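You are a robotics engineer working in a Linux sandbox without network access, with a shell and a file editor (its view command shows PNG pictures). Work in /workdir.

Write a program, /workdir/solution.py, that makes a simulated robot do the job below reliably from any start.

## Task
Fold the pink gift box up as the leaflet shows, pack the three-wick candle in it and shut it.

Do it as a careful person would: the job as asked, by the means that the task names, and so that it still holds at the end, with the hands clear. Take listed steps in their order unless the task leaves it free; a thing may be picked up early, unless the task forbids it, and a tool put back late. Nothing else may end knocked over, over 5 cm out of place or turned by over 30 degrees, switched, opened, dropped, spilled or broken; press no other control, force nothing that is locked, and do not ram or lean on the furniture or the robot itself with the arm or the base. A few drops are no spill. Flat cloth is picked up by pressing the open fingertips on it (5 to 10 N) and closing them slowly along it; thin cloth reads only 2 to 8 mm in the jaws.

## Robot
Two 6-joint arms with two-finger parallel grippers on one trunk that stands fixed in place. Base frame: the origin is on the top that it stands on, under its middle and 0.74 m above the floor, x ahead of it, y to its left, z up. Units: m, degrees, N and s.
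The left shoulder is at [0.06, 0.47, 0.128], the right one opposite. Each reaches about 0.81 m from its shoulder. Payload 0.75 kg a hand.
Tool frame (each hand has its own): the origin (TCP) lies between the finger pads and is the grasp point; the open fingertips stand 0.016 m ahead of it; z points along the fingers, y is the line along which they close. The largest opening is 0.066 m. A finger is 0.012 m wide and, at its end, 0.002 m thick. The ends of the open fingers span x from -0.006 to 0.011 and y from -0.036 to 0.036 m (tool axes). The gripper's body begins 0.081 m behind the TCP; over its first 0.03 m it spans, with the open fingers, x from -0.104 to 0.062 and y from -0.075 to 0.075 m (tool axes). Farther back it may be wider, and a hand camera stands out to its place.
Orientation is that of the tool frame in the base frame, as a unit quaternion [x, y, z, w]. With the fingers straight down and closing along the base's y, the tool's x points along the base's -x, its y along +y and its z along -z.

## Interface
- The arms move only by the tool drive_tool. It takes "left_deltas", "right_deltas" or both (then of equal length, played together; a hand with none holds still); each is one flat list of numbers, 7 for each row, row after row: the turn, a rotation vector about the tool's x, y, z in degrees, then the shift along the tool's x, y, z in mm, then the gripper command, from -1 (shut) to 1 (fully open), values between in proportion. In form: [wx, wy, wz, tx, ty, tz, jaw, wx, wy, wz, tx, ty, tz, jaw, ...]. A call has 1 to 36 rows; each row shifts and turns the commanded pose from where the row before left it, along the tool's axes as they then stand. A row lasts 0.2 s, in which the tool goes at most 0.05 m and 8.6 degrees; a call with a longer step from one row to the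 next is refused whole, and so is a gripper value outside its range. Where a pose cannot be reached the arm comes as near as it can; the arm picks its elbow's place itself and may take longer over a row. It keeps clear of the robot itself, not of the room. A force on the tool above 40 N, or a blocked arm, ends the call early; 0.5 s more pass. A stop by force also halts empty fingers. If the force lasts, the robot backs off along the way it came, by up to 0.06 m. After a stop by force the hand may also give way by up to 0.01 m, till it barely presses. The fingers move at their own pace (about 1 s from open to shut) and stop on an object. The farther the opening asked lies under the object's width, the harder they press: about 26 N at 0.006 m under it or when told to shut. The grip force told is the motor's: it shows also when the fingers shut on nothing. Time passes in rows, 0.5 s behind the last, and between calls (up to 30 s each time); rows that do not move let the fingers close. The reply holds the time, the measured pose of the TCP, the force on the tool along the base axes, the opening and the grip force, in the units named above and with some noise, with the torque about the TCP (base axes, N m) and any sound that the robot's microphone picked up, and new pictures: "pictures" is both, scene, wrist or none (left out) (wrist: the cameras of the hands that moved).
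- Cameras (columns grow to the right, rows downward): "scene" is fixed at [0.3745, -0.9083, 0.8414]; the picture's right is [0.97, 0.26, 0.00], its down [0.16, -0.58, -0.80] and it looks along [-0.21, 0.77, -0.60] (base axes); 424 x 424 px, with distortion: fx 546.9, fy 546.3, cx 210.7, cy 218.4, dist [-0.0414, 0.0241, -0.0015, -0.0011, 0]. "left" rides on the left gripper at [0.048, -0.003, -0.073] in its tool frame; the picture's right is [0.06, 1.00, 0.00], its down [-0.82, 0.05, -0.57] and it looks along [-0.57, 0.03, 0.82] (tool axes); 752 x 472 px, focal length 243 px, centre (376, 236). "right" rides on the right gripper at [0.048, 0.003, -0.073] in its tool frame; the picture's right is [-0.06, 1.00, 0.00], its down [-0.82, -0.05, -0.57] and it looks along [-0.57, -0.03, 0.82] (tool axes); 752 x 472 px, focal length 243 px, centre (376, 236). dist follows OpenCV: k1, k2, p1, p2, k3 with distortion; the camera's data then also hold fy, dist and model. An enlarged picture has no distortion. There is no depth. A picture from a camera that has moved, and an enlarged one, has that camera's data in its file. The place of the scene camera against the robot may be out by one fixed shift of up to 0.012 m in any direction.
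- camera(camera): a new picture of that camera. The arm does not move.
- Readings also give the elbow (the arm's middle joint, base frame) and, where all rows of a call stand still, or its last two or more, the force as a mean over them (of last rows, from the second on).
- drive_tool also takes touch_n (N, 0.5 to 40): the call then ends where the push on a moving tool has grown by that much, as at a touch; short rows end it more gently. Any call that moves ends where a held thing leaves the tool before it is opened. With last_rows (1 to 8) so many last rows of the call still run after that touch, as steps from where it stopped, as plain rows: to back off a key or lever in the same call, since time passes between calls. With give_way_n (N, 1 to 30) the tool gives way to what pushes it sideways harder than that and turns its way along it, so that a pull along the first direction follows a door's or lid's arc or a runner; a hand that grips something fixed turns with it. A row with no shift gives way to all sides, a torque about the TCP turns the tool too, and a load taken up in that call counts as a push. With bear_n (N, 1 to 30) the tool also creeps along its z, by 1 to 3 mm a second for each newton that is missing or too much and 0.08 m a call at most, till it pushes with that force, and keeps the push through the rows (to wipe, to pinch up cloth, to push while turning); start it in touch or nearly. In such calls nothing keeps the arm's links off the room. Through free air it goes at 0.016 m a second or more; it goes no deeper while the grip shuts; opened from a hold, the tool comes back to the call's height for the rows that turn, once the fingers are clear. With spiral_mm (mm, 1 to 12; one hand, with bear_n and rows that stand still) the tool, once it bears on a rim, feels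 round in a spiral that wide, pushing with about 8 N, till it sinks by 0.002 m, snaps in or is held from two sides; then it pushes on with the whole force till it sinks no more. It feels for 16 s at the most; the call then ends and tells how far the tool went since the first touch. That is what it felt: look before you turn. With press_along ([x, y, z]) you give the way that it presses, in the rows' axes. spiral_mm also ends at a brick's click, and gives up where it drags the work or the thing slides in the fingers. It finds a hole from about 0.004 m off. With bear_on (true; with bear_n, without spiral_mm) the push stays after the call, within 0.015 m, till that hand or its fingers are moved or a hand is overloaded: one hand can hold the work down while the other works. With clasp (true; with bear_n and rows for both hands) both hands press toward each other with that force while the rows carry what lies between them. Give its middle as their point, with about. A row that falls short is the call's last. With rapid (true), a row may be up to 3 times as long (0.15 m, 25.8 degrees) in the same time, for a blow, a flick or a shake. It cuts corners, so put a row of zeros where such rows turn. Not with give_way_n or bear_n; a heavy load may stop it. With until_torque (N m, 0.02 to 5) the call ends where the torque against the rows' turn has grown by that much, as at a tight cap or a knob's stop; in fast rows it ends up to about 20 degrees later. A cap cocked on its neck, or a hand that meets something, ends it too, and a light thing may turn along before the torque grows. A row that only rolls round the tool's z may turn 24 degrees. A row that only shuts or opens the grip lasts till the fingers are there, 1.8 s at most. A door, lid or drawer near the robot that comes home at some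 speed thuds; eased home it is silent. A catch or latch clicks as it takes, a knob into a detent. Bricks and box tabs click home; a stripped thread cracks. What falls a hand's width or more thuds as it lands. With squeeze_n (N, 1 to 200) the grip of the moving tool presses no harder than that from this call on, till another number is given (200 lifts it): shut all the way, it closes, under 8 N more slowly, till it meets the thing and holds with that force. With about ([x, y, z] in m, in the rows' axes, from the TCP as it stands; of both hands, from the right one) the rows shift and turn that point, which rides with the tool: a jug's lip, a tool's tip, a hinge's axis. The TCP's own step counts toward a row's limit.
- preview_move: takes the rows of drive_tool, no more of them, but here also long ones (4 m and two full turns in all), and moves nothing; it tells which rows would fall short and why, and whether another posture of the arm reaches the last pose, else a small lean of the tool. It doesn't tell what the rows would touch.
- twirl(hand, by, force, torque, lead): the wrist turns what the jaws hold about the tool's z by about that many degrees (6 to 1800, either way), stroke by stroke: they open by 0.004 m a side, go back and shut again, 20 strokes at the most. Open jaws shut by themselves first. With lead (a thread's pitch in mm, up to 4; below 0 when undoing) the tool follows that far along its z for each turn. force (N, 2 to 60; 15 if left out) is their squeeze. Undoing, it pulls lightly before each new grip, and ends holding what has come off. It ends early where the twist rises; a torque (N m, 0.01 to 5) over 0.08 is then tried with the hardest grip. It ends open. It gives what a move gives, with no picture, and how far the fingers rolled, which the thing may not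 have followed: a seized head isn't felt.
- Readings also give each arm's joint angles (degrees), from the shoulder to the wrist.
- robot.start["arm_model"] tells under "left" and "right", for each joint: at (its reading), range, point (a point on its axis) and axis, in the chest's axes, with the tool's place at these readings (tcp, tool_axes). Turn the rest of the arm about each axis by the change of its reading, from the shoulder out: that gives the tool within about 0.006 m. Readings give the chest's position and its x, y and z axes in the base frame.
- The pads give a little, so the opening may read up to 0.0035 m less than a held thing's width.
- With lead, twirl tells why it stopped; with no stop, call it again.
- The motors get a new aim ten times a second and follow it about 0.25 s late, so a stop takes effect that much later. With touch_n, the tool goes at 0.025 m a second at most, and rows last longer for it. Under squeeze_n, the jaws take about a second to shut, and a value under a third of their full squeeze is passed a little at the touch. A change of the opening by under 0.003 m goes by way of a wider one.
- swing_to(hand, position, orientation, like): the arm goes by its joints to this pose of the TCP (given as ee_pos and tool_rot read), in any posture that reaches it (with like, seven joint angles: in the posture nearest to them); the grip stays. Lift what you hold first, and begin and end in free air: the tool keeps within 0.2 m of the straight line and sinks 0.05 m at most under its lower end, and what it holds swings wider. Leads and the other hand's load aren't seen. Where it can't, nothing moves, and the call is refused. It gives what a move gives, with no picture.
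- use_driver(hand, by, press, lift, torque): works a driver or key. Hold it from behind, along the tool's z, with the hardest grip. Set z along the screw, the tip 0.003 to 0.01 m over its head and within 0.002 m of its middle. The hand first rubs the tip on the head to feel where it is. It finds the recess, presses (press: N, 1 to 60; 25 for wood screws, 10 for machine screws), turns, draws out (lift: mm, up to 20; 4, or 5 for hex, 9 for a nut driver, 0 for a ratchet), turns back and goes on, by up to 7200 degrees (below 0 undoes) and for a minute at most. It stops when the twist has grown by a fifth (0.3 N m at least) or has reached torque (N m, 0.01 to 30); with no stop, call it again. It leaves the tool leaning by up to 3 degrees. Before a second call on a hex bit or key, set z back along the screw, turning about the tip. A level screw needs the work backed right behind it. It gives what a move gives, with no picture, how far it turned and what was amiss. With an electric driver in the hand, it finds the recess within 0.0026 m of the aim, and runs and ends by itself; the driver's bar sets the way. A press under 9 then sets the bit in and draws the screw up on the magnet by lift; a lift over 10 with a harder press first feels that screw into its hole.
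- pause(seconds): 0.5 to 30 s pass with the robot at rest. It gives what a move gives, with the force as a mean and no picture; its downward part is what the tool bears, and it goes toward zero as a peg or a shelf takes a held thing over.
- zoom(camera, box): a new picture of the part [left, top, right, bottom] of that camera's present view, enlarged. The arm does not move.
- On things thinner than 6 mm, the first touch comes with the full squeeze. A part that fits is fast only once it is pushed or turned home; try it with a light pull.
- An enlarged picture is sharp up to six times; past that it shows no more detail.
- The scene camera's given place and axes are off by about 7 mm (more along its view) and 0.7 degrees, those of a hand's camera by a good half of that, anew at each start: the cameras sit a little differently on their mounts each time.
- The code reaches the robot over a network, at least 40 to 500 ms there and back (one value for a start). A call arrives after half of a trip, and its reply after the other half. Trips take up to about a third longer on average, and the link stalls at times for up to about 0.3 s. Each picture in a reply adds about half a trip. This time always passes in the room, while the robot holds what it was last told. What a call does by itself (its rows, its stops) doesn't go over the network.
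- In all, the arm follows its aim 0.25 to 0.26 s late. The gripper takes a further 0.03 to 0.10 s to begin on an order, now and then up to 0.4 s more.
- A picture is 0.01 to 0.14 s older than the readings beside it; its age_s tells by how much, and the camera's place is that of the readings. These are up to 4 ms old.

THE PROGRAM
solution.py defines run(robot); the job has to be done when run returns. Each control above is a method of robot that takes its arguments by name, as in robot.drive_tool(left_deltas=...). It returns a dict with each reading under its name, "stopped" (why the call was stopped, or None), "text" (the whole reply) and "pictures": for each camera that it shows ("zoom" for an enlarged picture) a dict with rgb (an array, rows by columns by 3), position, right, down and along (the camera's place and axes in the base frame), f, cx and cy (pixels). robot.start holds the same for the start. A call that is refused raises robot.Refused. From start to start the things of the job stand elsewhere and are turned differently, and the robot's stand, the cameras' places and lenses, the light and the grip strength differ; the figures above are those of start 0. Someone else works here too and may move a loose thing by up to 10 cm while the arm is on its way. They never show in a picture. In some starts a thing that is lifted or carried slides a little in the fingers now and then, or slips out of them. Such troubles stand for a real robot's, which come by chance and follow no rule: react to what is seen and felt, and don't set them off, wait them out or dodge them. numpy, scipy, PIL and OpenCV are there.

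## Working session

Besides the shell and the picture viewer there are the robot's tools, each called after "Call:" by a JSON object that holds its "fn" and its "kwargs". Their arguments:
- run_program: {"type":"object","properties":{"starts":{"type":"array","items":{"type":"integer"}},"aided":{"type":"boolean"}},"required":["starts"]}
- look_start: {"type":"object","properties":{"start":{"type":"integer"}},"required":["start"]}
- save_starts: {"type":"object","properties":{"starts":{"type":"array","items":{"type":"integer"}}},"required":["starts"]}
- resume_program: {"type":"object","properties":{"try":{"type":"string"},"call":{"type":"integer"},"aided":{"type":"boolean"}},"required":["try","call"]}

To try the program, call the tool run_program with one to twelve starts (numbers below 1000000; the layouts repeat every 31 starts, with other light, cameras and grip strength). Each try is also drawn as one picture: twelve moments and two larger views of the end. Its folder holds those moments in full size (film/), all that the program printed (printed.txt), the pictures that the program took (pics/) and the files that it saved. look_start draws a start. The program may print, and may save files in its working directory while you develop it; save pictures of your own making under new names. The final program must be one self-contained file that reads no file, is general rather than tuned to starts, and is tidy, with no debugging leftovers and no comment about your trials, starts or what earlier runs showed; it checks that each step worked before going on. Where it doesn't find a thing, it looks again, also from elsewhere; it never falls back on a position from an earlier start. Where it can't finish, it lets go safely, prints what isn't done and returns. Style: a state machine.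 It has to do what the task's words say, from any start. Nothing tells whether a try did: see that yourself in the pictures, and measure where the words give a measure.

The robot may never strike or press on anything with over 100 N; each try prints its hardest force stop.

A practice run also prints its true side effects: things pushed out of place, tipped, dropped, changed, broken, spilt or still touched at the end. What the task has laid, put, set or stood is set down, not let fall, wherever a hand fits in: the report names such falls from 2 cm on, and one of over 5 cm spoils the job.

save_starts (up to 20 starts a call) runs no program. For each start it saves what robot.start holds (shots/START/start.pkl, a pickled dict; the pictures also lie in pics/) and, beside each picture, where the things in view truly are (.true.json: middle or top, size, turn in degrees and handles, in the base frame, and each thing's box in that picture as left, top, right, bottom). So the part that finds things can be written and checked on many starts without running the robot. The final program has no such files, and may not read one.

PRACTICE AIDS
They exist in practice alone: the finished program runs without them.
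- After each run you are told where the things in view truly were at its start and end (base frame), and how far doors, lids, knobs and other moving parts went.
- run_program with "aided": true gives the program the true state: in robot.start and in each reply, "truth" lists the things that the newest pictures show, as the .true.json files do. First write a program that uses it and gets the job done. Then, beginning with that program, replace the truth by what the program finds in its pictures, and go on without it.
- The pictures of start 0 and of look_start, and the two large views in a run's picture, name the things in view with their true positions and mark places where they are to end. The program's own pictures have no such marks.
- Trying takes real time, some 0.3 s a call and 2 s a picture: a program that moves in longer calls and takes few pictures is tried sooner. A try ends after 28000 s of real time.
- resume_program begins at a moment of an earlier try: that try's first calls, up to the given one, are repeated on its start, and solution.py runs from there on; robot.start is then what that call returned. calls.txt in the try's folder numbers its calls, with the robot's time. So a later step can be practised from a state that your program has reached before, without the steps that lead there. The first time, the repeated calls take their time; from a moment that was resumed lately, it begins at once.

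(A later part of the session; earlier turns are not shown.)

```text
truly, at the end (base frame, m): pink gift box middle [0.216, -0.004, 0.001], turned 89.0 degrees; pink gift box left wall top middle [0.215, -0.089, 0.054], turned to 89.6 degrees (shut 90.0, open 0.0); pink gift box right wall top middle [0.217, 0.081, 0.055], turned to 88.7 degrees (shut 90.0, open 0.0); pink gift box left front ear middle [0.246, -0.089, 0.027], turned to 89.5 degrees (shut 90.0, open 0.0); pink gift box left outer wall middle [0.215, -0.092, 0.028], turned to 89.5 degrees (shut 90.0, open 0.0); pink gift box left lid wing middle [0.215, -0.081, 0.033], turned to 88.8 degrees (shut 90.0, open 0.0); pink gift box left inner wall middle [0.215, -0.085, 0.028], turned to 89.6 degrees (shut 90.0, open 0.0); pink gift box right outer wall middle [0.217, 0.085, 0.028], turned to 89.5 degrees (shut 90.0, open 0.0); pink gift box right lid wing middle [0.217, 0.074, 0.033], turned to 88.8 degrees (shut 90.0, open 0.0); pink gift box right inner wall middle [0.217, 0.078, 0.029], turned to 90.6 degrees (shut 90.0, open 0.0); pink gift box lid middle [0.216, -0.004, 0.052], turned to 91.1 degrees (shut 90.0, open 0.0); pink gift box front wall middle [0.27, -0.005, 0.028], turned to 89.0 degrees (shut 90.0, open 0.0); pink gift box tuck flap middle [0.267, -0.005, 0.027], turned to 88.4 degrees (shut 90.0, open 0.0); pink gift box back wall middle [0.163, -0.003, 0.028], turned to 91.4 degrees (shut 90.0, open 0.0)
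truly, parts that move: pink gift box front wall turns from 90 (shut) to 0 (open) degrees: 0 at the start, 0 to 137.7 on the way, 89 at the end; pink gift box right front ear turns from 90 (shut) to 0 (open) degrees: -0 at the start, -2.1 to 163.3 on the way, 89.4 at the end; pink gift box left front ear turns from 90 (shut) to 0 (open) degrees: -0 at the start, -25.9 to 168.6 on the way, 89.5 at the end; pink gift box right inner wall turns from 90 (shut) to 0 (open) degrees: 0 at the start, 0 to 108.6 on the way, 90.6 at the end; pink gift box right outer wall turns from 90 (shut) to 0 (open) degrees: -0 at the start, -0.1 to 90.5 on the way, 89.5 at the end; pink gift box right wall top turns from 90 (shut) to 0 (open) degrees: 0 at the start, 0 to 98.7 on the way, 88.7 at the end; pink gift box left outer wall turns from 90 (shut) to 0 (open) degrees: -0 at the start, -0.1 to 90.5 on the way, 89.5 at the end; pink gift box left wall top turns from 90 (shut) to 0 (open) degrees: 0 at the start, 0 to 98.5 on the way, 89.6 at the end
The candle is packed and the box is shut.

start 206: the program ran to its end; ended at 1033 s after 427 calls; force stops 0; side effects: none; picture: runs/099_start206/film.png
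truly, at the start (base frame, m): pink gift box middle [0.222, -0.019, 0.002], turned 93.0 degrees; three-wick candle middle [0.216, 0.333, 0.017], turned 2.0 degrees; pink gift box inside top [0.218, -0.019, 0.003], turned 93.0 degrees; pink gift box front wall middle [0.303, -0.015, 0.002], turned to 0.0 degrees (shut 90.0, open 0.0); pink gift box left front ear middle [0.307, -0.124, 0.002], turned to -0.0 degrees (shut 90.0, open 0.0); pink gift box left outer wall middle [0.228, -0.134, 0.002], turned to -0.0 degrees (shut 90.0, open 0.0); pink gift box left wall top middle [0.229, -0.164, 0.002], turned to 0.0 degrees (shut 90.0, open 0.0); pink gift box right front ear middle [0.296, 0.093, 0.002], turned to -0.0 degrees (shut 90.0, open 0.0); pink gift box left inner wall middle [0.231, -0.193, 0.002], turned to 0.0 degrees (shut 90.0, open 0.0); pink gift box right outer wall middle [0.217, 0.096, 0.002], turned to -0.0 degrees (shut 90.0, open 0.0); pink gift box back wall middle [0.142, -0.023, 0.002], turned to -0.0 degrees (shut 90.0, open 0.0); pink gift box left back ear middle [0.149, -0.131, 0.002], turned to 0.0 degrees (shut 90.0, open 0.0); pink gift box right wall top middle [0.215, 0.126, 0.002], turned to 0.0 degrees (shut 90.0, open 0.0); pink gift box right inner wall middle [0.214, 0.155, 0.002], turned to 0.0 degrees (shut 90.0, open 0.0); pink gift box lid middle [0.063, -0.027, 0.002], turned to -0.0 degrees (shut 90.0, open 0.0); pink gift box left lid wing middle [0.067, -0.123, 0.002], turned to 0.0 degrees (shut 90.0, open 0.0)
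truly, at the end (base frame, m): pink gift box middle [0.215, -0.003, 0.001], turned 91.0 degrees; pink gift box left wall top middle [0.217, -0.088, 0.054], turned to 89.7 degrees (shut 90.0, open 0.0); pink gift box right wall top middle [0.213, 0.082, 0.055], turned to 89.2 degrees (shut 90.0, open 0.0); pink gift box left outer wall middle [0.217, -0.092, 0.028], turned to 89.5 degrees (shut 90.0, open 0.0); pink gift box right front ear middle [0.244, 0.083, 0.027], turned to 89.5 degrees (shut 90.0, open 0.0); pink gift box right outer wall middle [0.213, 0.085, 0.028], turned to 89.5 degrees (shut 90.0, open 0.0); pink gift box left lid wing middle [0.217, -0.08, 0.033], turned to 88.8 degrees (shut 90.0, open 0.0); pink gift box left inner wall middle [0.217, -0.084, 0.028], turned to 89.6 degrees (shut 90.0, open 0.0); pink gift box right lid wing middle [0.213, 0.074, 0.033], turned to 88.8 degrees (shut 90.0, open 0.0); pink gift box right inner wall middle [0.213, 0.078, 0.029], turned to 90.0 degrees (shut 90.0, open 0.0); pink gift box lid middle [0.215, -0.003, 0.052], turned to 91.1 degrees (shut 90.0, open 0.0); pink gift box front wall middle [0.27, -0.002, 0.028], turned to 89.0 degrees (shut 90.0, open 0.0); pink gift box tuck flap middle [0.267, -0.002, 0.027], turned to 88.4 degrees (shut 90.0, open 0.0); pink gift box back wall middle [0.162, -0.004, 0.028], turned to 91.4 degrees (shut 90.0, open 0.0)
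truly, parts that move: pink gift box front wall turns from 90 (shut) to 0 (open) degrees: 0 at the start, -0.1 to 137.5 on the way, 89 at the end; pink gift box left front ear turns from 90 (shut) to 0 (open) degrees: -0 at the start, -26.4 to 169.9 on the way, 89.5 at the end; pink gift box left outer wall turns from 90 (shut) to 0 (open) degrees: -0 at the start, -0.1 to 90.5 on the way, 89.5 at the end; pink gift box left wall top turns from 90 (shut) to 0 (open) degrees: 0 at the start, 0 to 99.3 on the way, 89.7 at the end; pink gift box right front ear turns from 90 (shut) to 0 (open) degrees: -0 at the start, -2.4 to 164 on the way, 89.5 at the end; pink gift box left inner wall turns from 90 (shut) to 0 (open) degrees: 0 at the start, 0 to 100.2 on the way, 89.6 at the end; pink gift box right outer wall turns from 90 (shut) to 0 (open) degrees: -0 at the start, -0.3 to 90.5 on the way, 89.5 at the end; pink gift box back wall turns from 90 (shut) to 0 (open) degrees: -0 at the start, -0.1 to 153.9 on the way, 91.4 at the end
The candle is packed and the box is shut.

start 207: the program ran to its end; ended at 1000 s after 411 calls; force stops 0; side effects: none; picture: runs/099_start207/film.png
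truly, at the start (base frame, m): pink gift box middle [0.158, -0.034, 0.002], turned 102.0 degrees; three-wick candle middle [0.103, 0.26, 0.017], turned -44.0 degrees; pink gift box inside top [0.154, -0.035, 0.003], turned 102.0 degrees; pink gift box left front ear middle [0.258, -0.124, 0.002], turned to -0.0 degrees (shut 90.0, open 0.0); pink gift box front wall middle [0.236, -0.017, 0.002], turned to 0.0 degrees (shut 90.0, open 0.0); pink gift box left outer wall middle [0.182, -0.147, 0.002], turned to -0.0 degrees (shut 90.0, open 0.0); pink gift box left wall top middle [0.188, -0.176, 0.002], turned to 0.0 degrees (shut 90.0, open 0.0); pink gift box left inner wall middle [0.195, -0.204, 0.002], turned to 0.0 degrees (shut 90.0, open 0.0); pink gift box right front ear middle [0.213, 0.088, 0.002], turned to -0.0 degrees (shut 90.0, open 0.0); pink gift box left back ear middle [0.103, -0.157, 0.002], turned to 0.0 degrees (shut 90.0, open 0.0); pink gift box right outer wall middle [0.134, 0.078, 0.002], turned to -0.0 degrees (shut 90.0, open 0.0); pink gift box back wall middle [0.079, -0.051, 0.002], turned to -0.0 degrees (shut 90.0, open 0.0); pink gift box right wall top middle [0.128, 0.107, 0.002], turned to 0.0 degrees (shut 90.0, open 0.0); pink gift box right inner wall middle [0.121, 0.136, 0.002], turned to 0.0 degrees (shut 90.0, open 0.0); pink gift box right back ear middle [0.058, 0.055, 0.002], turned to 0.0 degrees (shut 90.0, open 0.0); pink gift box left lid wing middle [0.021, -0.162, 0.002], turned to 0.0 degrees (shut 90.0, open 0.0)
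truly, at the end (base frame, m): pink gift box middle [0.218, -0.006, 0.001], turned 90.0 degrees; pink gift box left wall top middle [0.218, -0.091, 0.055], turned to 88.7 degrees (shut 90.0, open 0.0); pink gift box right wall top middle [0.218, 0.079, 0.055], turned to 89.3 degrees (shut 90.0, open 0.0); pink gift box left outer wall middle [0.218, -0.095, 0.028], turned to 89.5 degrees (shut 90.0, open 0.0); pink gift box left lid wing middle [0.218, -0.084, 0.033], turned to 88.8 degrees (shut 90.0, open 0.0); pink gift box left inner wall middle [0.218, -0.088, 0.029], turned to 90.5 degrees (shut 90.0, open 0.0); pink gift box right outer wall middle [0.218, 0.082, 0.028], turned to 89.5 degrees (shut 90.0, open 0.0); pink gift box right front ear middle [0.249, 0.079, 0.027], turned to 89.5 degrees (shut 90.0, open 0.0); pink gift box right lid wing middle [0.218, 0.071, 0.033], turned to 88.8 degrees (shut 90.0, open 0.0); pink gift box right inner wall middle [0.218, 0.075, 0.029], turned to 89.9 degrees (shut 90.0, open 0.0); pink gift box lid middle [0.217, -0.006, 0.052], turned to 91.1 degrees (shut 90.0, open 0.0); pink gift box front wall middle [0.272, -0.006, 0.028], turned to 89.0 degrees (shut 90.0, open 0.0); pink gift box tuck flap middle [0.269, -0.006, 0.027], turned to 88.4 degrees (shut 90.0, open 0.0); pink gift box back wall middle [0.164, -0.006, 0.028], turned to 91.4 degrees (shut 90.0, open 0.0)
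truly, parts that move: pink gift box left front ear turns from 90 (shut) to 0 (open) degrees: -0 at the start, -26.3 to 167.7 on the way, 89.5 at the end; pink gift box front wall turns from 90 (shut) to 0 (open) degrees: 0 at the start, 0 to 136.8 on the way, 89 at the end; pink gift box left outer wall turns from 90 (shut) to 0 (open) degrees: -0 at the start, -0.1 to 90.5 on the way, 89.5 at the end; pink gift box left wall top turns from 90 (shut) to 0 (open) degrees: 0 at the start, 0 to 98.4 on the way, 88.7 at the end; pink gift box left inner wall turns from 90 (shut) to 0 (open) degrees: 0 at the start, -0.1 to 109.1 on the way, 90.5 at the end; pink gift box right front ear turns from 90 (shut) to 0 (open) degrees: -0 at the start, -2 to 162.9 on the way, 89.5 at the end; pink gift box left back ear turns from 90 (shut) to 0 (open) degrees: 0 at the start, -44.8 to 148.5 on the way, 89.5 at the end; pink gift box right outer wall turns from 90 (shut) to 0 (open) degrees: -0 at the start, -0.3 to 90.5 on the way, 89.5 at the end
The candle is packed and the box is shut.

start 208: the program ran to its end; ended at 863 s after 397 calls; force stops 0; side effects: none; picture: runs/099_start208/film.png
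truly, at the start (base frame, m): pink gift box middle [0.162, -0.007, 0.002], turned 92.0 degrees; three-wick candle middle [0.167, 0.255, 0.019], turned -115.0 degrees; pink gift box inside top [0.158, -0.008, 0.003], turned 92.0 degrees; pink gift box front wall middle [0.242, -0.005, 0.002], turned to 0.0 degrees (shut 90.0, open 0.0); pink gift box left front ear middle [0.245, -0.113, 0.002], turned to -0.0 degrees (shut 90.0, open 0.0); pink gift box right front ear middle [0.238, 0.103, 0.002], turned to -0.0 degrees (shut 90.0, open 0.0); pink gift box left outer wall middle [0.166, -0.122, 0.002], turned to -0.0 degrees (shut 90.0, open 0.0); pink gift box left wall top middle [0.167, -0.152, 0.002], turned to 0.0 degrees (shut 90.0, open 0.0); pink gift box right outer wall middle [0.159, 0.108, 0.002], turned to 0.0 degrees (shut 90.0, open 0.0); pink gift box left inner wall middle [0.168, -0.181, 0.002], turned to 0.0 degrees (shut 90.0, open 0.0); pink gift box right wall top middle [0.158, 0.137, 0.002], turned to -0.0 degrees (shut 90.0, open 0.0); pink gift box back wall middle [0.082, -0.01, 0.002], turned to -0.0 degrees (shut 90.0, open 0.0); pink gift box right inner wall middle [0.157, 0.167, 0.002], turned to -0.0 degrees (shut 90.0, open 0.0); pink gift box left back ear middle [0.086, -0.118, 0.002], turned to 0.0 degrees (shut 90.0, open 0.0); pink gift box right back ear middle [0.08, 0.099, 0.002], turned to -0.0 degrees (shut 90.0, open 0.0); pink gift box lid middle [0.003, -0.012, 0.002], turned to -0.0 degrees (shut 90.0, open 0.0)
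truly, at the end (base frame, m): pink gift box middle [0.213, -0.004, 0.001], turned 91.0 degrees; pink gift box left wall top middle [0.215, -0.089, 0.054], turned to 90.2 degrees (shut 90.0, open 0.0); pink gift box right wall top middle [0.212, 0.081, 0.055], turned to 89.0 degrees (shut 90.0, open 0.0); pink gift box left outer wall middle [0.215, -0.092, 0.028], turned to 89.5 degrees (shut 90.0, open 0.0); pink gift box right front ear middle [0.243, 0.082, 0.027], turned to 89.5 degrees (shut 90.0, open 0.0); pink gift box left lid wing middle [0.215, -0.081, 0.033], turned to 88.8 degrees (shut 90.0, open 0.0); pink gift box right outer wall middle [0.212, 0.085, 0.028], turned to 89.5 degrees (shut 90.0, open 0.0); pink gift box left inner wall middle [0.215, -0.085, 0.028], turned to 89.0 degrees (shut 90.0, open 0.0); pink gift box right lid wing middle [0.212, 0.074, 0.033], turned to 88.8 degrees (shut 90.0, open 0.0); pink gift box right inner wall middle [0.212, 0.078, 0.029], turned to 90.2 degrees (shut 90.0, open 0.0); pink gift box lid middle [0.213, -0.004, 0.052], turned to 91.1 degrees (shut 90.0, open 0.0); pink gift box front wall middle [0.268, -0.003, 0.028], turned to 89.0 degrees (shut 90.0, open 0.0); pink gift box tuck flap middle [0.265, -0.003, 0.027], turned to 88.4 degrees (shut 90.0, open 0.0); pink gift box back wall middle [0.16, -0.005, 0.028], turned to 91.4 degrees (shut 90.0, open 0.0)
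truly, parts that move: pink gift box front wall turns from 90 (shut) to 0 (open) degrees: 0 at the start, -0.1 to 137.5 on the way, 89 at the end; pink gift box left front ear turns from 90 (shut) to 0 (open) degrees: -0 at the start, -26.2 to 165.4 on the way, 89.5 at the end; pink gift box right front ear turns from 90 (shut) to 0 (open) degrees: -0 at the start, -1.9 to 164.2 on the way, 89.5 at the end; pink gift box left outer wall turns from 90 (shut) to 0 (open) degrees: -0 at the start, -0 to 90.5 on the way, 89.5 at the end; pink gift box left wall top turns from 90 (shut) to 0 (open) degrees: 0 at the start, -0.1 to 98.9 on the way, 90.2 at the end; pink gift box right outer wall turns from 90 (shut) to 0 (open) degrees: 0 at the start, -0.4 to 90.5 on the way, 89.5 at the end; pink gift box left inner wall turns from 90 (shut) to 0 (open) degrees: 0 at the start, 0 to 108.8 on the way, 89 at the end; pink gift box right wall top turns from 90 (shut) to 0 (open) degrees: -0 at the start, -0 to 98.6 on the way, 89 at the end
The candle is packed and the box is shut.

start 209: the program ran to its end; ended at 867 s after 414 calls; force stops 0; side effects: none; picture: runs/099_start209/film.png
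truly, at the start (base frame, m): pink gift box middle [0.185, 0.036, 0.002], turned 67.0 degrees; three-wick candle middle [0.176, 0.242, 0.019], turned -173.0 degrees; pink gift box inside top [0.181, 0.038, 0.003], turned 67.0 degrees; pink gift box front wall middle [0.258, 0.004, 0.002], turned to -0.0 degrees (shut 90.0, open 0.0); pink gift box right front ear middle [0.3, 0.104, 0.002], turned to -0.0 degrees (shut 90.0, open 0.0); pink gift box left front ear middle [0.215, -0.095, 0.002], turned to -0.0 degrees (shut 90.0, open 0.0); pink gift box right outer wall middle [0.23, 0.142, 0.002], turned to -0.0 degrees (shut 90.0, open 0.0); pink gift box left outer wall middle [0.139, -0.07, 0.002], turned to -0.0 degrees (shut 90.0, open 0.0); pink gift box right wall top middle [0.242, 0.169, 0.002], turned to -0.0 degrees (shut 90.0, open 0.0); pink gift box left wall top middle [0.127, -0.097, 0.002], turned to -0.0 degrees (shut 90.0, open 0.0); pink gift box back wall middle [0.11, 0.068, 0.002], turned to 0.0 degrees (shut 90.0, open 0.0); pink gift box right inner wall middle [0.253, 0.196, 0.002], turned to -0.0 degrees (shut 90.0, open 0.0); pink gift box left inner wall middle [0.116, -0.124, 0.002], turned to -0.0 degrees (shut 90.0, open 0.0); pink gift box right back ear middle [0.155, 0.167, 0.002], turned to 0.0 degrees (shut 90.0, open 0.0); pink gift box left back ear middle [0.069, -0.032, 0.002], turned to 0.0 degrees (shut 90.0, open 0.0); pink gift box lid middle [0.038, 0.099, 0.002], turned to -0.0 degrees (shut 90.0, open 0.0)
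truly, at the end (base frame, m): pink gift box middle [0.214, -0.006, 0.001], turned 89.0 degrees; pink gift box left wall top middle [0.213, -0.091, 0.055], turned to 87.9 degrees (shut 90.0, open 0.0); pink gift box right wall top middle [0.215, 0.08, 0.055], turned to 88.1 degrees (shut 90.0, open 0.0); pink gift box left outer wall middle [0.213, -0.094, 0.028], turned to 89.5 degrees (shut 90.0, open 0.0); pink gift box left lid wing middle [0.213, -0.083, 0.033], turned to 88.8 degrees (shut 90.0, open 0.0); pink gift box left inner wall middle [0.213, -0.087, 0.029], turned to 91.3 degrees (shut 90.0, open 0.0); pink gift box right outer wall middle [0.215, 0.083, 0.028], turned to 89.5 degrees (shut 90.0, open 0.0); pink gift box right inner wall middle [0.215, 0.076, 0.029], turned to 91.1 degrees (shut 90.0, open 0.0); pink gift box lid middle [0.214, -0.006, 0.052], turned to 91.1 degrees (shut 90.0, open 0.0); pink gift box front wall middle [0.268, -0.006, 0.028], turned to 89.0 degrees (shut 90.0, open 0.0); pink gift box tuck flap middle [0.265, -0.006, 0.027], turned to 88.4 degrees (shut 90.0, open 0.0); pink gift box back wall middle [0.161, -0.005, 0.028], turned to 91.4 degrees (shut 90.0, open 0.0)
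truly, parts that move: pink gift box front wall turns from 90 (shut) to 0 (open) degrees: -0 at the start, -0 to 137.5 on the way, 89 at the end; pink gift box right front ear turns from 90 (shut) to 0 (open) degrees: -0 at the start, -1.9 to 165.5 on the way, 89.5 at the end; pink gift box left front ear turns from 90 (shut) to 0 (open) degrees: -0 at the start, -26.5 to 164.3 on the way, 89.5 at the end; pink gift box right outer wall turns from 90 (shut) to 0 (open) degrees: -0 at the start, -0.4 to 90.5 on the way, 89.5 at the end; pink gift box left outer wall turns from 90 (shut) to 0 (open) degrees: -0 at the start, -0.1 to 90.5 on the way, 89.5 at the end; pink gift box right wall top turns from 90 (shut) to 0 (open) degrees: -0 at the start, -0.1 to 99 on the way, 88.1 at the end; pink gift box left wall top turns from 90 (shut) to 0 (open) degrees: -0 at the start, -0 to 98.2 on the way, 87.9 at the end; pink gift box back wall turns from 90 (shut) to 0 (open) degrees: 0 at the start, 0 to 151.8 on the way, 91.4 at the end
The candle is packed and the box is shut.

start 210: the program ran to its end; ended at 1018 s after 435 calls; force stops 0; side effects: none; picture: runs/099_start210/film.png
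truly, at the start (base frame, m): pink gift box middle [0.15, 0.039, 0.002], turned 110.0 degrees; three-wick candle middle [0.134, 0.284, 0.019], turned 50.0 degrees; pink gift box inside top [0.146, 0.038, 0.003], turned 110.0 degrees; pink gift box left front ear middle [0.261, -0.036, 0.002], turned to 0.0 degrees (shut 90.0, open 0.0); pink gift box front wall middle [0.225, 0.066, 0.002], turned to 0.0 degrees (shut 90.0, open 0.0); pink gift box left outer wall middle [0.189, -0.069, 0.002], turned to -0.0 degrees (shut 90.0, open 0.0); pink gift box left wall top middle [0.199, -0.097, 0.002], turned to -0.0 degrees (shut 90.0, open 0.0); pink gift box left inner wall middle [0.209, -0.125, 0.002], turned to -0.0 degrees (shut 90.0, open 0.0); pink gift box right front ear middle [0.187, 0.168, 0.002], turned to -0.0 degrees (shut 90.0, open 0.0); pink gift box left back ear middle [0.112, -0.09, 0.002], turned to -0.0 degrees (shut 90.0, open 0.0); pink gift box back wall middle [0.074, 0.012, 0.002], turned to -0.0 degrees (shut 90.0, open 0.0); pink gift box right outer wall middle [0.111, 0.147, 0.002], turned to 0.0 degrees (shut 90.0, open 0.0); pink gift box right inner wall middle [0.091, 0.203, 0.002], turned to -0.0 degrees (shut 90.0, open 0.0); pink gift box left lid wing middle [0.031, -0.106, 0.002], turned to -0.0 degrees (shut 90.0, open 0.0); pink gift box lid middle [0.0, -0.015, 0.002], turned to 0.0 degrees (shut 90.0, open 0.0); pink gift box tuck flap middle [-0.071, -0.041, 0.002], turned to 0.0 degrees (shut 90.0, open 0.0)
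truly, at the end (base frame, m): pink gift box middle [0.211, -0.007, 0.001], turned 90.0 degrees; pink gift box left wall top middle [0.21, -0.092, 0.055], turned to 86.7 degrees (shut 90.0, open 0.0); pink gift box right wall top middle [0.211, 0.079, 0.055], turned to 89.4 degrees (shut 90.0, open 0.0); pink gift box left outer wall middle [0.21, -0.095, 0.028], turned to 89.5 degrees (shut 90.0, open 0.0); pink gift box left lid wing middle [0.21, -0.084, 0.033], turned to 88.8 degrees (shut 90.0, open 0.0); pink gift box left inner wall middle [0.21, -0.088, 0.029], turned to 92.5 degrees (shut 90.0, open 0.0); pink gift box right front ear middle [0.242, 0.079, 0.027], turned to 89.5 degrees (shut 90.0, open 0.0); pink gift box right outer wall middle [0.211, 0.082, 0.028], turned to 89.5 degrees (shut 90.0, open 0.0); pink gift box right lid wing middle [0.211, 0.071, 0.033], turned to 88.8 degrees (shut 90.0, open 0.0); pink gift box right inner wall middle [0.211, 0.075, 0.029], turned to 89.8 degrees (shut 90.0, open 0.0); pink gift box lid middle [0.21, -0.007, 0.052], turned to 91.1 degrees (shut 90.0, open 0.0); pink gift box front wall middle [0.265, -0.007, 0.028], turned to 89.0 degrees (shut 90.0, open 0.0); pink gift box back wall middle [0.157, -0.006, 0.028], turned to 91.4 degrees (shut 90.0, open 0.0)
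truly, parts that move: pink gift box left front ear turns from 90 (shut) to 0 (open) degrees: 0 at the start, -25.9 to 166.5 on the way, 89.5 at the end; pink gift box front wall turns from 90 (shut) to 0 (open) degrees: 0 at the start, 0 to 137.3 on the way, 89 at the end; pink gift box left outer wall turns from 90 (shut) to 0 (open) degrees: -0 at the start, -0.1 to 90.5 on the way, 89.5 at the end; pink gift box left wall top turns from 90 (shut) to 0 (open) degrees: -0 at the start, -0 to 93.6 on the way, 86.7 at the end; pink gift box left inner wall turns from 90 (shut) to 0 (open) degrees: -0 at the start, -0 to 108.9 on the way, 92.5 at the end; pink gift box right front ear turns from 90 (shut) to 0 (open) degrees: -0 at the start, -1.8 to 165.6 on the way, 89.5 at the end; pink gift box left back ear turns from 90 (shut) to 0 (open) degrees: -0 at the start, -29.7 to 161.6 on the way, 89.5 at the end; pink gift box back wall turns from 90 (shut) to 0 (open) degrees: -0 at the start, -0 to 150.3 on the way, 91.4 at the end
The candle is packed and the box is shut.

start 211: the program ran to its end; ended at 862 s after 406 calls; force stops 0; side effects: none; picture: runs/099_start211/film.png
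truly, at the start (base frame, m): pink gift box middle [0.215, 0.042, 0.002], turned 95.0 degrees; three-wick candle middle [0.182, 0.259, 0.019], turned 90.0 degrees; pink gift box inside top [0.211, 0.042, 0.003], turned 95.0 degrees; pink gift box front wall middle [0.295, 0.05, 0.002], turned to -0.0 degrees (shut 90.0, open 0.0); pink gift box left front ear middle [0.304, -0.059, 0.002], turned to -0.0 degrees (shut 90.0, open 0.0); pink gift box left outer wall middle [0.226, -0.072, 0.002], turned to -0.0 degrees (shut 90.0, open 0.0); pink gift box left wall top middle [0.229, -0.102, 0.002], turned to -0.0 degrees (shut 90.0, open 0.0); pink gift box right front ear middle [0.284, 0.157, 0.002], turned to -0.0 degrees (shut 90.0, open 0.0); pink gift box back wall middle [0.135, 0.034, 0.002], turned to 0.0 degrees (shut 90.0, open 0.0); pink gift box left inner wall middle [0.231, -0.131, 0.002], turned to -0.0 degrees (shut 90.0, open 0.0); pink gift box right outer wall middle [0.204, 0.156, 0.002], turned to 0.0 degrees (shut 90.0, open 0.0); pink gift box left back ear middle [0.146, -0.073, 0.002], turned to 0.0 degrees (shut 90.0, open 0.0); pink gift box right wall top middle [0.201, 0.186, 0.002], turned to -0.0 degrees (shut 90.0, open 0.0); pink gift box right back ear middle [0.126, 0.142, 0.002], turned to 0.0 degrees (shut 90.0, open 0.0); pink gift box right inner wall middle [0.199, 0.215, 0.002], turned to -0.0 degrees (shut 90.0, open 0.0); pink gift box lid middle [0.056, 0.027, 0.002], turned to -0.0 degrees (shut 90.0, open 0.0)
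truly, at the end (base frame, m): pink gift box middle [0.214, -0.004, 0.001], turned 89.0 degrees; pink gift box left wall top middle [0.213, -0.089, 0.055], turned to 87.3 degrees (shut 90.0, open 0.0); pink gift box right wall top middle [0.214, 0.081, 0.054], turned to 90.8 degrees (shut 90.0, open 0.0); pink gift box left outer wall middle [0.213, -0.092, 0.028], turned to 89.5 degrees (shut 90.0, open 0.0); pink gift box right front ear middle [0.245, 0.081, 0.027], turned to 89.5 degrees (shut 90.0, open 0.0); pink gift box right outer wall middle [0.214, 0.085, 0.028], turned to 89.5 degrees (shut 90.0, open 0.0); pink gift box left lid wing middle [0.213, -0.081, 0.033], turned to 88.8 degrees (shut 90.0, open 0.0); pink gift box left inner wall middle [0.213, -0.085, 0.029], turned to 91.9 degrees (shut 90.0, open 0.0); pink gift box right lid wing middle [0.214, 0.074, 0.033], turned to 88.7 degrees (shut 90.0, open 0.0); pink gift box right inner wall middle [0.214, 0.078, 0.028], turned to 88.5 degrees (shut 90.0, open 0.0); pink gift box lid middle [0.213, -0.004, 0.052], turned to 91.1 degrees (shut 90.0, open 0.0); pink gift box front wall middle [0.268, -0.004, 0.028], turned to 89.0 degrees (shut 90.0, open 0.0); pink gift box tuck flap middle [0.265, -0.004, 0.027], turned to 88.4 degrees (shut 90.0, open 0.0); pink gift box back wall middle [0.16, -0.003, 0.028], turned to 91.4 degrees (shut 90.0, open 0.0)
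truly, parts that move: pink gift box front wall turns from 90 (shut) to 0 (open) degrees: -0 at the start, -0 to 137.1 on the way, 89 at the end; pink gift box left front ear turns from 90 (shut) to 0 (open) degrees: -0 at the start, -26.1 to 166.3 on the way, 89.5 at the end; pink gift box left outer wall turns from 90 (shut) to 0 (open) degrees: -0 at the start, -0.1 to 90.5 on the way, 89.5 at the end; pink gift box left wall top turns from 90 (shut) to 0 (open) degrees: -0 at the start, -0 to 95.2 on the way, 87.3 at the end; pink gift box right front ear turns from 90 (shut) to 0 (open) degrees: -0 at the start, -1.5 to 170.6 on the way, 89.5 at the end; pink gift box back wall turns from 90 (shut) to 0 (open) degrees: 0 at the start, -0.1 to 148.5 on the way, 91.4 at the end; pink gift box left inner wall turns from 90 (shut) to 0 (open) degrees: -0 at the start, -0.1 to 108.5 on the way, 91.9 at the end; pink gift box right outer wall turns from 90 (shut) to 0 (open) degrees: 0 at the start, -0.7 to 90.5 on the way, 89.5 at the end
The candle is packed and the box is shut.
```

```bash
cd /workdir; ls runs/099_start200 runs/099_start200/film | head -40; for d in runs/099_*; do echo "$d: $(cat $d/printed.txt | tr '\n' '|')"; done; head -5 runs/099_start210/calls.txt | cut -c1-200; grep -il click runs/099_start210/* 2>/dev/null; ls runs/099_start210/pics | wc -l; ls runs/099_start210/pics | tail -40
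```

```text
runs/099_start200:
calls.txt
film
film.png
pics
printed.txt
solution.py

runs/099_start200/film:
00_0s.png
01_43s.png
02_70s.png
03_109s.png
04_157s.png
05_225s.png
06_280s.png
07_394s.png
08_549s.png
09_725s.png
10_807s.png
11_925s.png
runs/099_start200: The candle is packed and the box is shut.|
runs/099_start201: The candle is packed and the box is shut.|
runs/099_start202: The candle is packed and the box is shut.|
runs/099_start203: The candle is packed and the box is shut.|
runs/099_start204: The candle is packed and the box is shut.|
runs/099_start205: The candle is packed and the box is shut.|
runs/099_start206: The candle is packed and the box is shut.|
runs/099_start207: The candle is packed and the box is shut.|
runs/099_start208: The candle is packed and the box is shut.|
runs/099_start209: The candle is packed and the box is shut.|
runs/099_start210: The candle is packed and the box is shut.|
runs/099_start211: The candle is packed and the box is shut.|
1 2.9 s swing_to
2 4.7 s swing_to
3 5.8 s drive_tool
4 6.5 s zoom
5 9.4 s drive_tool
runs/099_start210/solution.py
266
414_right.json
414_right.png
418_left.json
418_left.png
419_zoom.json
419_zoom.png
426_left.json
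426_left.png
427_zoom.json
427_zoom.png
435_left.json
435_left.png
436_zoom.json
436_zoom.png
440_left.json
440_left.png
444_right.json
444_right.png
445_zoom.json
445_zoom.png
453_right.json
453_right.png
454_zoom.json
454_zoom.png
461_right.json
461_right.png
462_zoom.json
462_zoom.png
470_right.json
470_right.png
471_zoom.json
471_zoom.png
475_left.json
475_left.png
491_left.json
491_left.png
491_right.json
491_right.png
492_zoom.json
492_zoom.png
```

View /workdir/runs/099_start210/film.png

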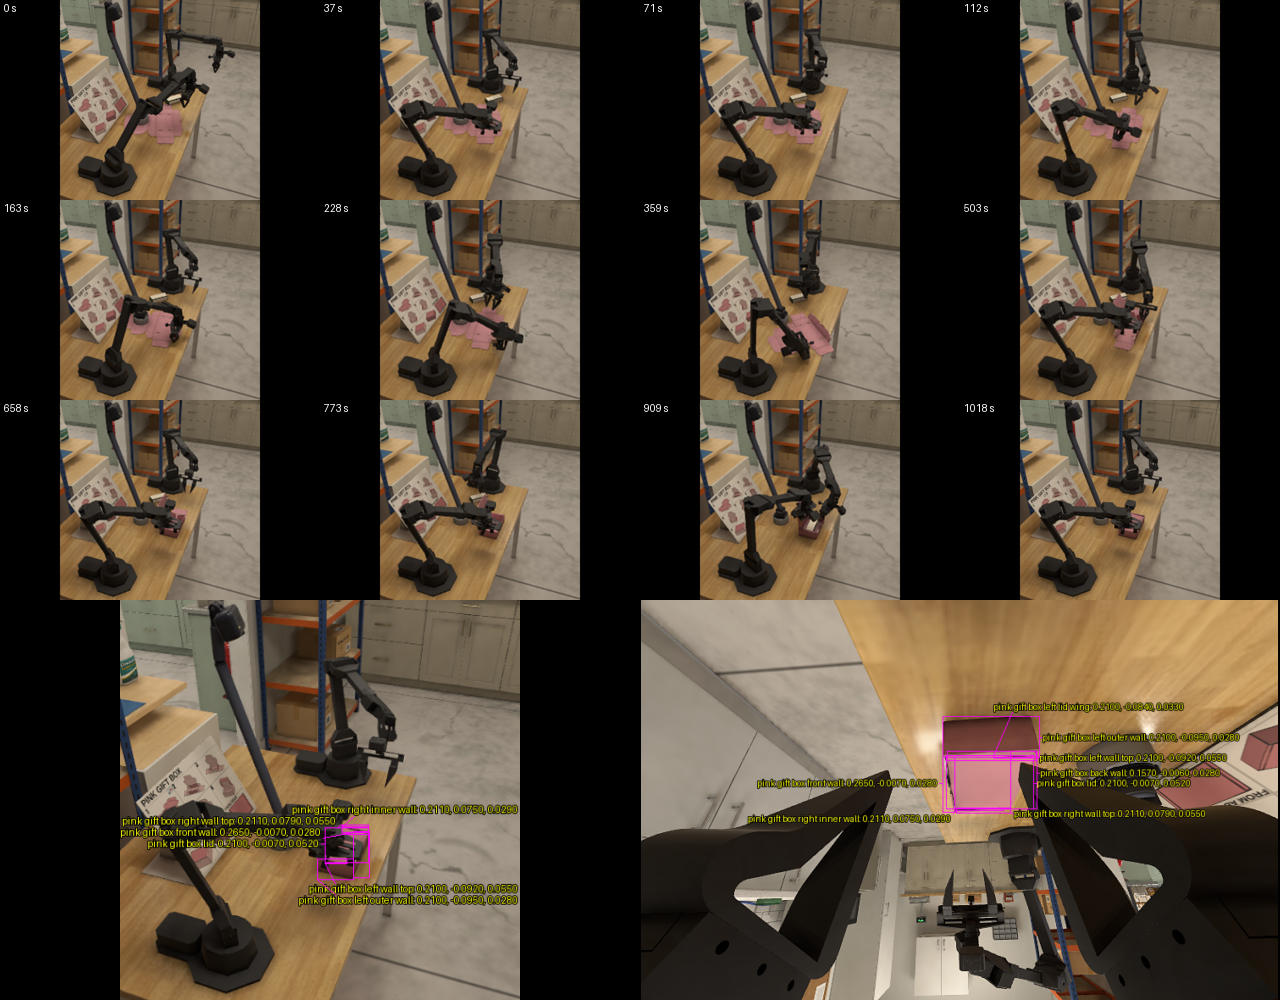

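```bash
cd /workdir; cat > dev/ends.py <<'E'
"ends.py RUN : for each start, the last look before the lid is shut, and the final look"
import sys,glob
from PIL import Image, ImageDraw
ds=sorted(glob.glob(f'/workdir/runs/{sys.argv[1]}_*')); W=212
im=Image.new('RGB',(W*6,W*((len(ds)+2)//3)))
for k,d in enumerate(ds):
    z=sorted(glob.glob(d+'/pics/*_zoom.png'))
    for j,f in enumerate((z[-2],z[-1])):
        a=Image.open(f).convert('RGB').resize((W,W)); ImageDraw.Draw(a).text((2,2),d[-3:]+' '+f.split('/')[-1][:3],fill=(255,255,0))
        im.paste(a,((k%3*2+j)*W,k//3*W))
im.save('/workdir/pics/ends.png')
E
python3 dev/ends.py 099
```

```text
(no output)
```

View /workdir/pics/ends.png

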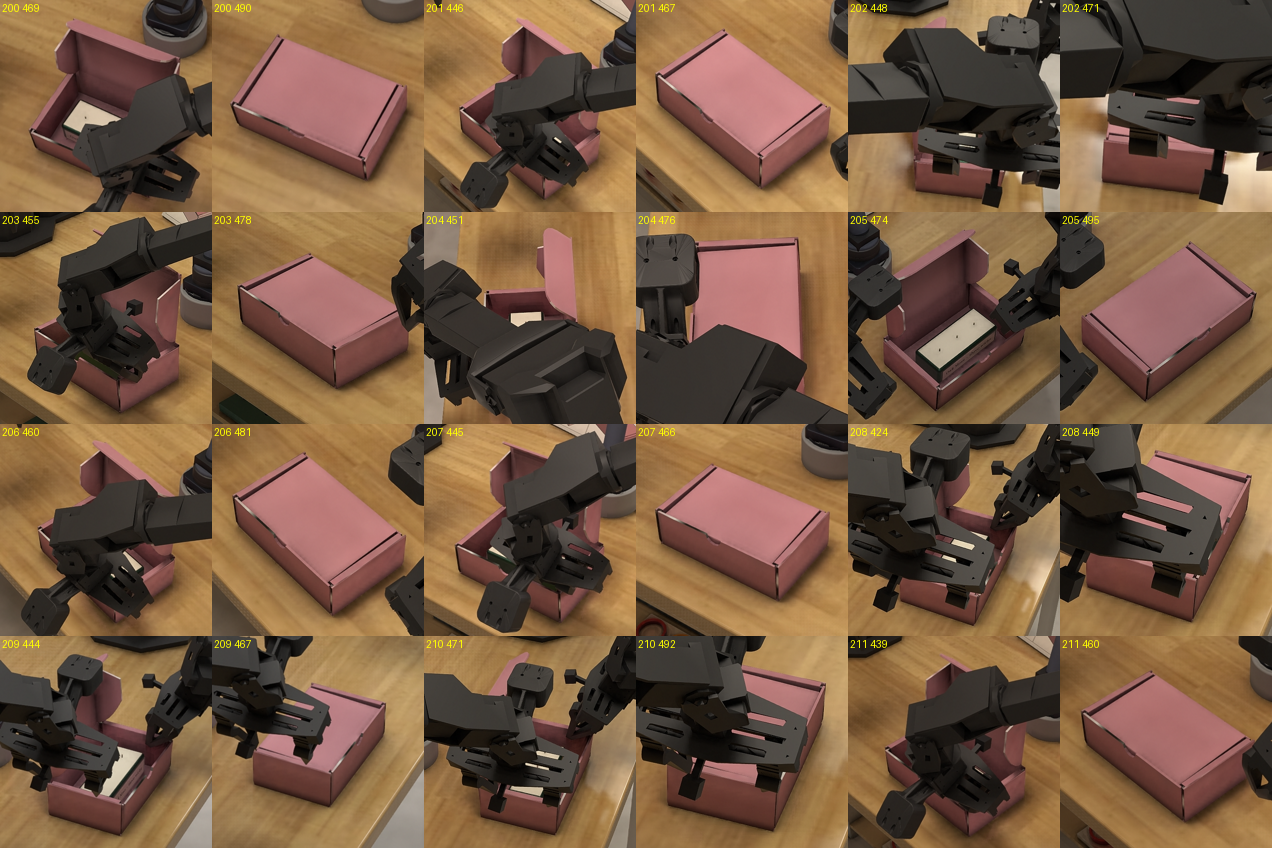

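```bash
cd /workdir; cat > dev/ends.py <<'E'
"ends.py RUN : for each start, the hand camera before the lid is shut, and at the end"
import sys,glob
from PIL import Image, ImageDraw
ds=sorted(glob.glob(f'/workdir/runs/{sys.argv[1]}_*')); W=212
im=Image.new('RGB',(W*6,W*((len(ds)+2)//3)))
for k,d in enumerate(ds):
    z=sorted(glob.glob(d+'/pics/*_right.png'))
    for j,f in enumerate((z[-2],z[-1])):
        a=Image.open(f).convert('RGB').crop((300,50,540,290)).resize((W,W)); ImageDraw.Draw(a).text((2,2),d[-3:]+' '+f.split('/')[-1][:3],fill=(255,255,0))
        im.paste(a,((k%3*2+j)*W,k//3*W))
im.save('/workdir/pics/ends.png')
E
python3 dev/ends.py 099; for r in 094 098; do for d in runs/${r}_*; do echo -n "$d: "; grep -E "heard|== seat_side" $d/log.txt | sed 's/.*== seat_side/SEAT/; s/.*heard:\?//' | tr '\n' '|' | cut -c1-200; echo; done; done
```

```text
runs/094_start103:  click, click|SEAT right| click, click|SEAT left|

runs/094_start110:  click, click|SEAT right| click, click|SEAT left|

runs/094_start112:  click, click|SEAT right| click, click|SEAT left|

runs/094_start115:  click, click|SEAT right| click, click|SEAT left|

runs/094_start122:  click, click|SEAT right| click, click|SEAT left|

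runs/094_start123:  click, click|SEAT right| click, click|SEAT left|

runs/094_start93:  click, click|SEAT right| click, click|SEAT left|

runs/094_start94:  click, click|SEAT right| click, click|SEAT left|

runs/094_start95:  click, click|SEAT right|

runs/094_start96:  click, click|SEAT right| click, click|SEAT left|

runs/094_start97:  click, click|SEAT right| click, click|SEAT left|

runs/094_start98:  click, click|SEAT right| click, click|SEAT left|

runs/098_start122:  click, click|SEAT right| click, click|SEAT left|

runs/098_start95:  click, click|SEAT right| click, click|SEAT left|
```

View /workdir/pics/ends.png

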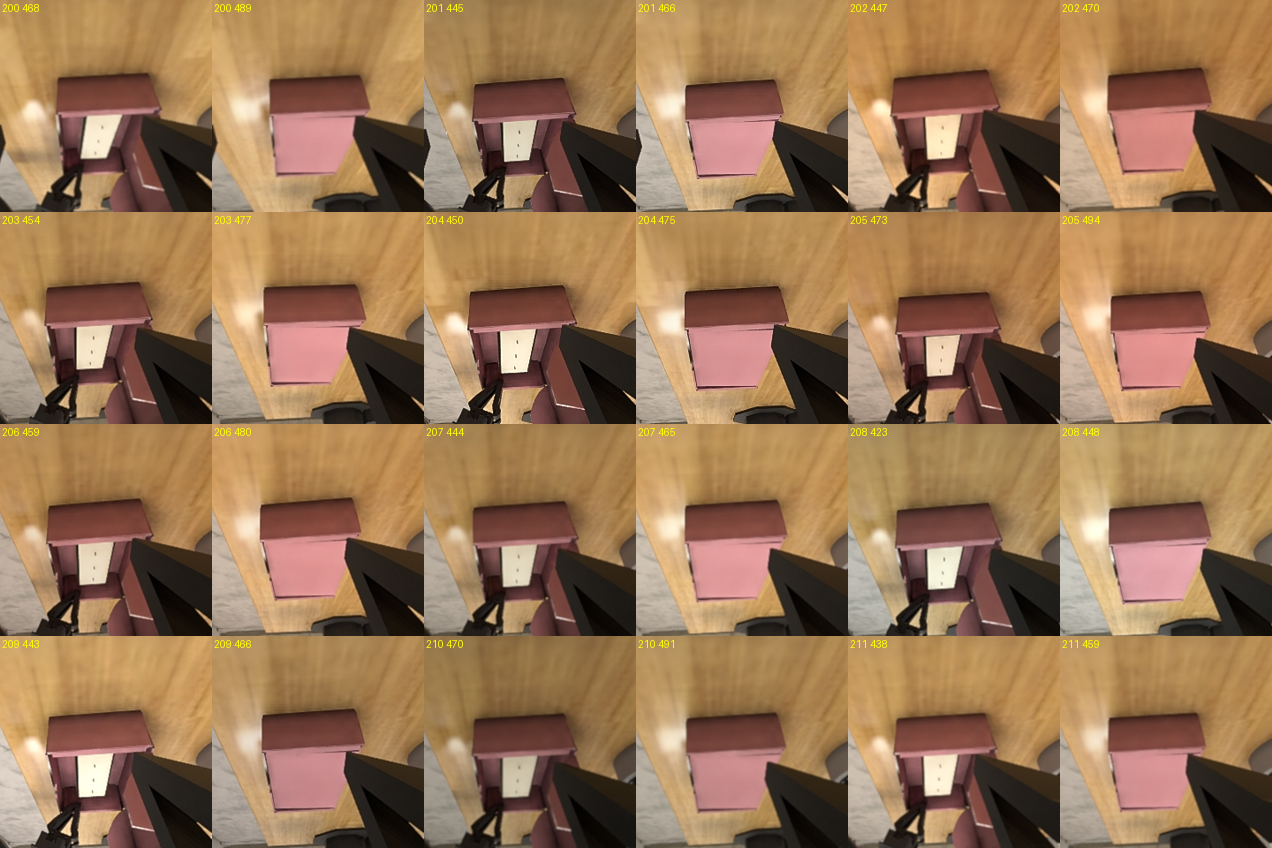

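```bash
cd /workdir; cmp solution.py sol_099.py && echo same
```

```text
same
```

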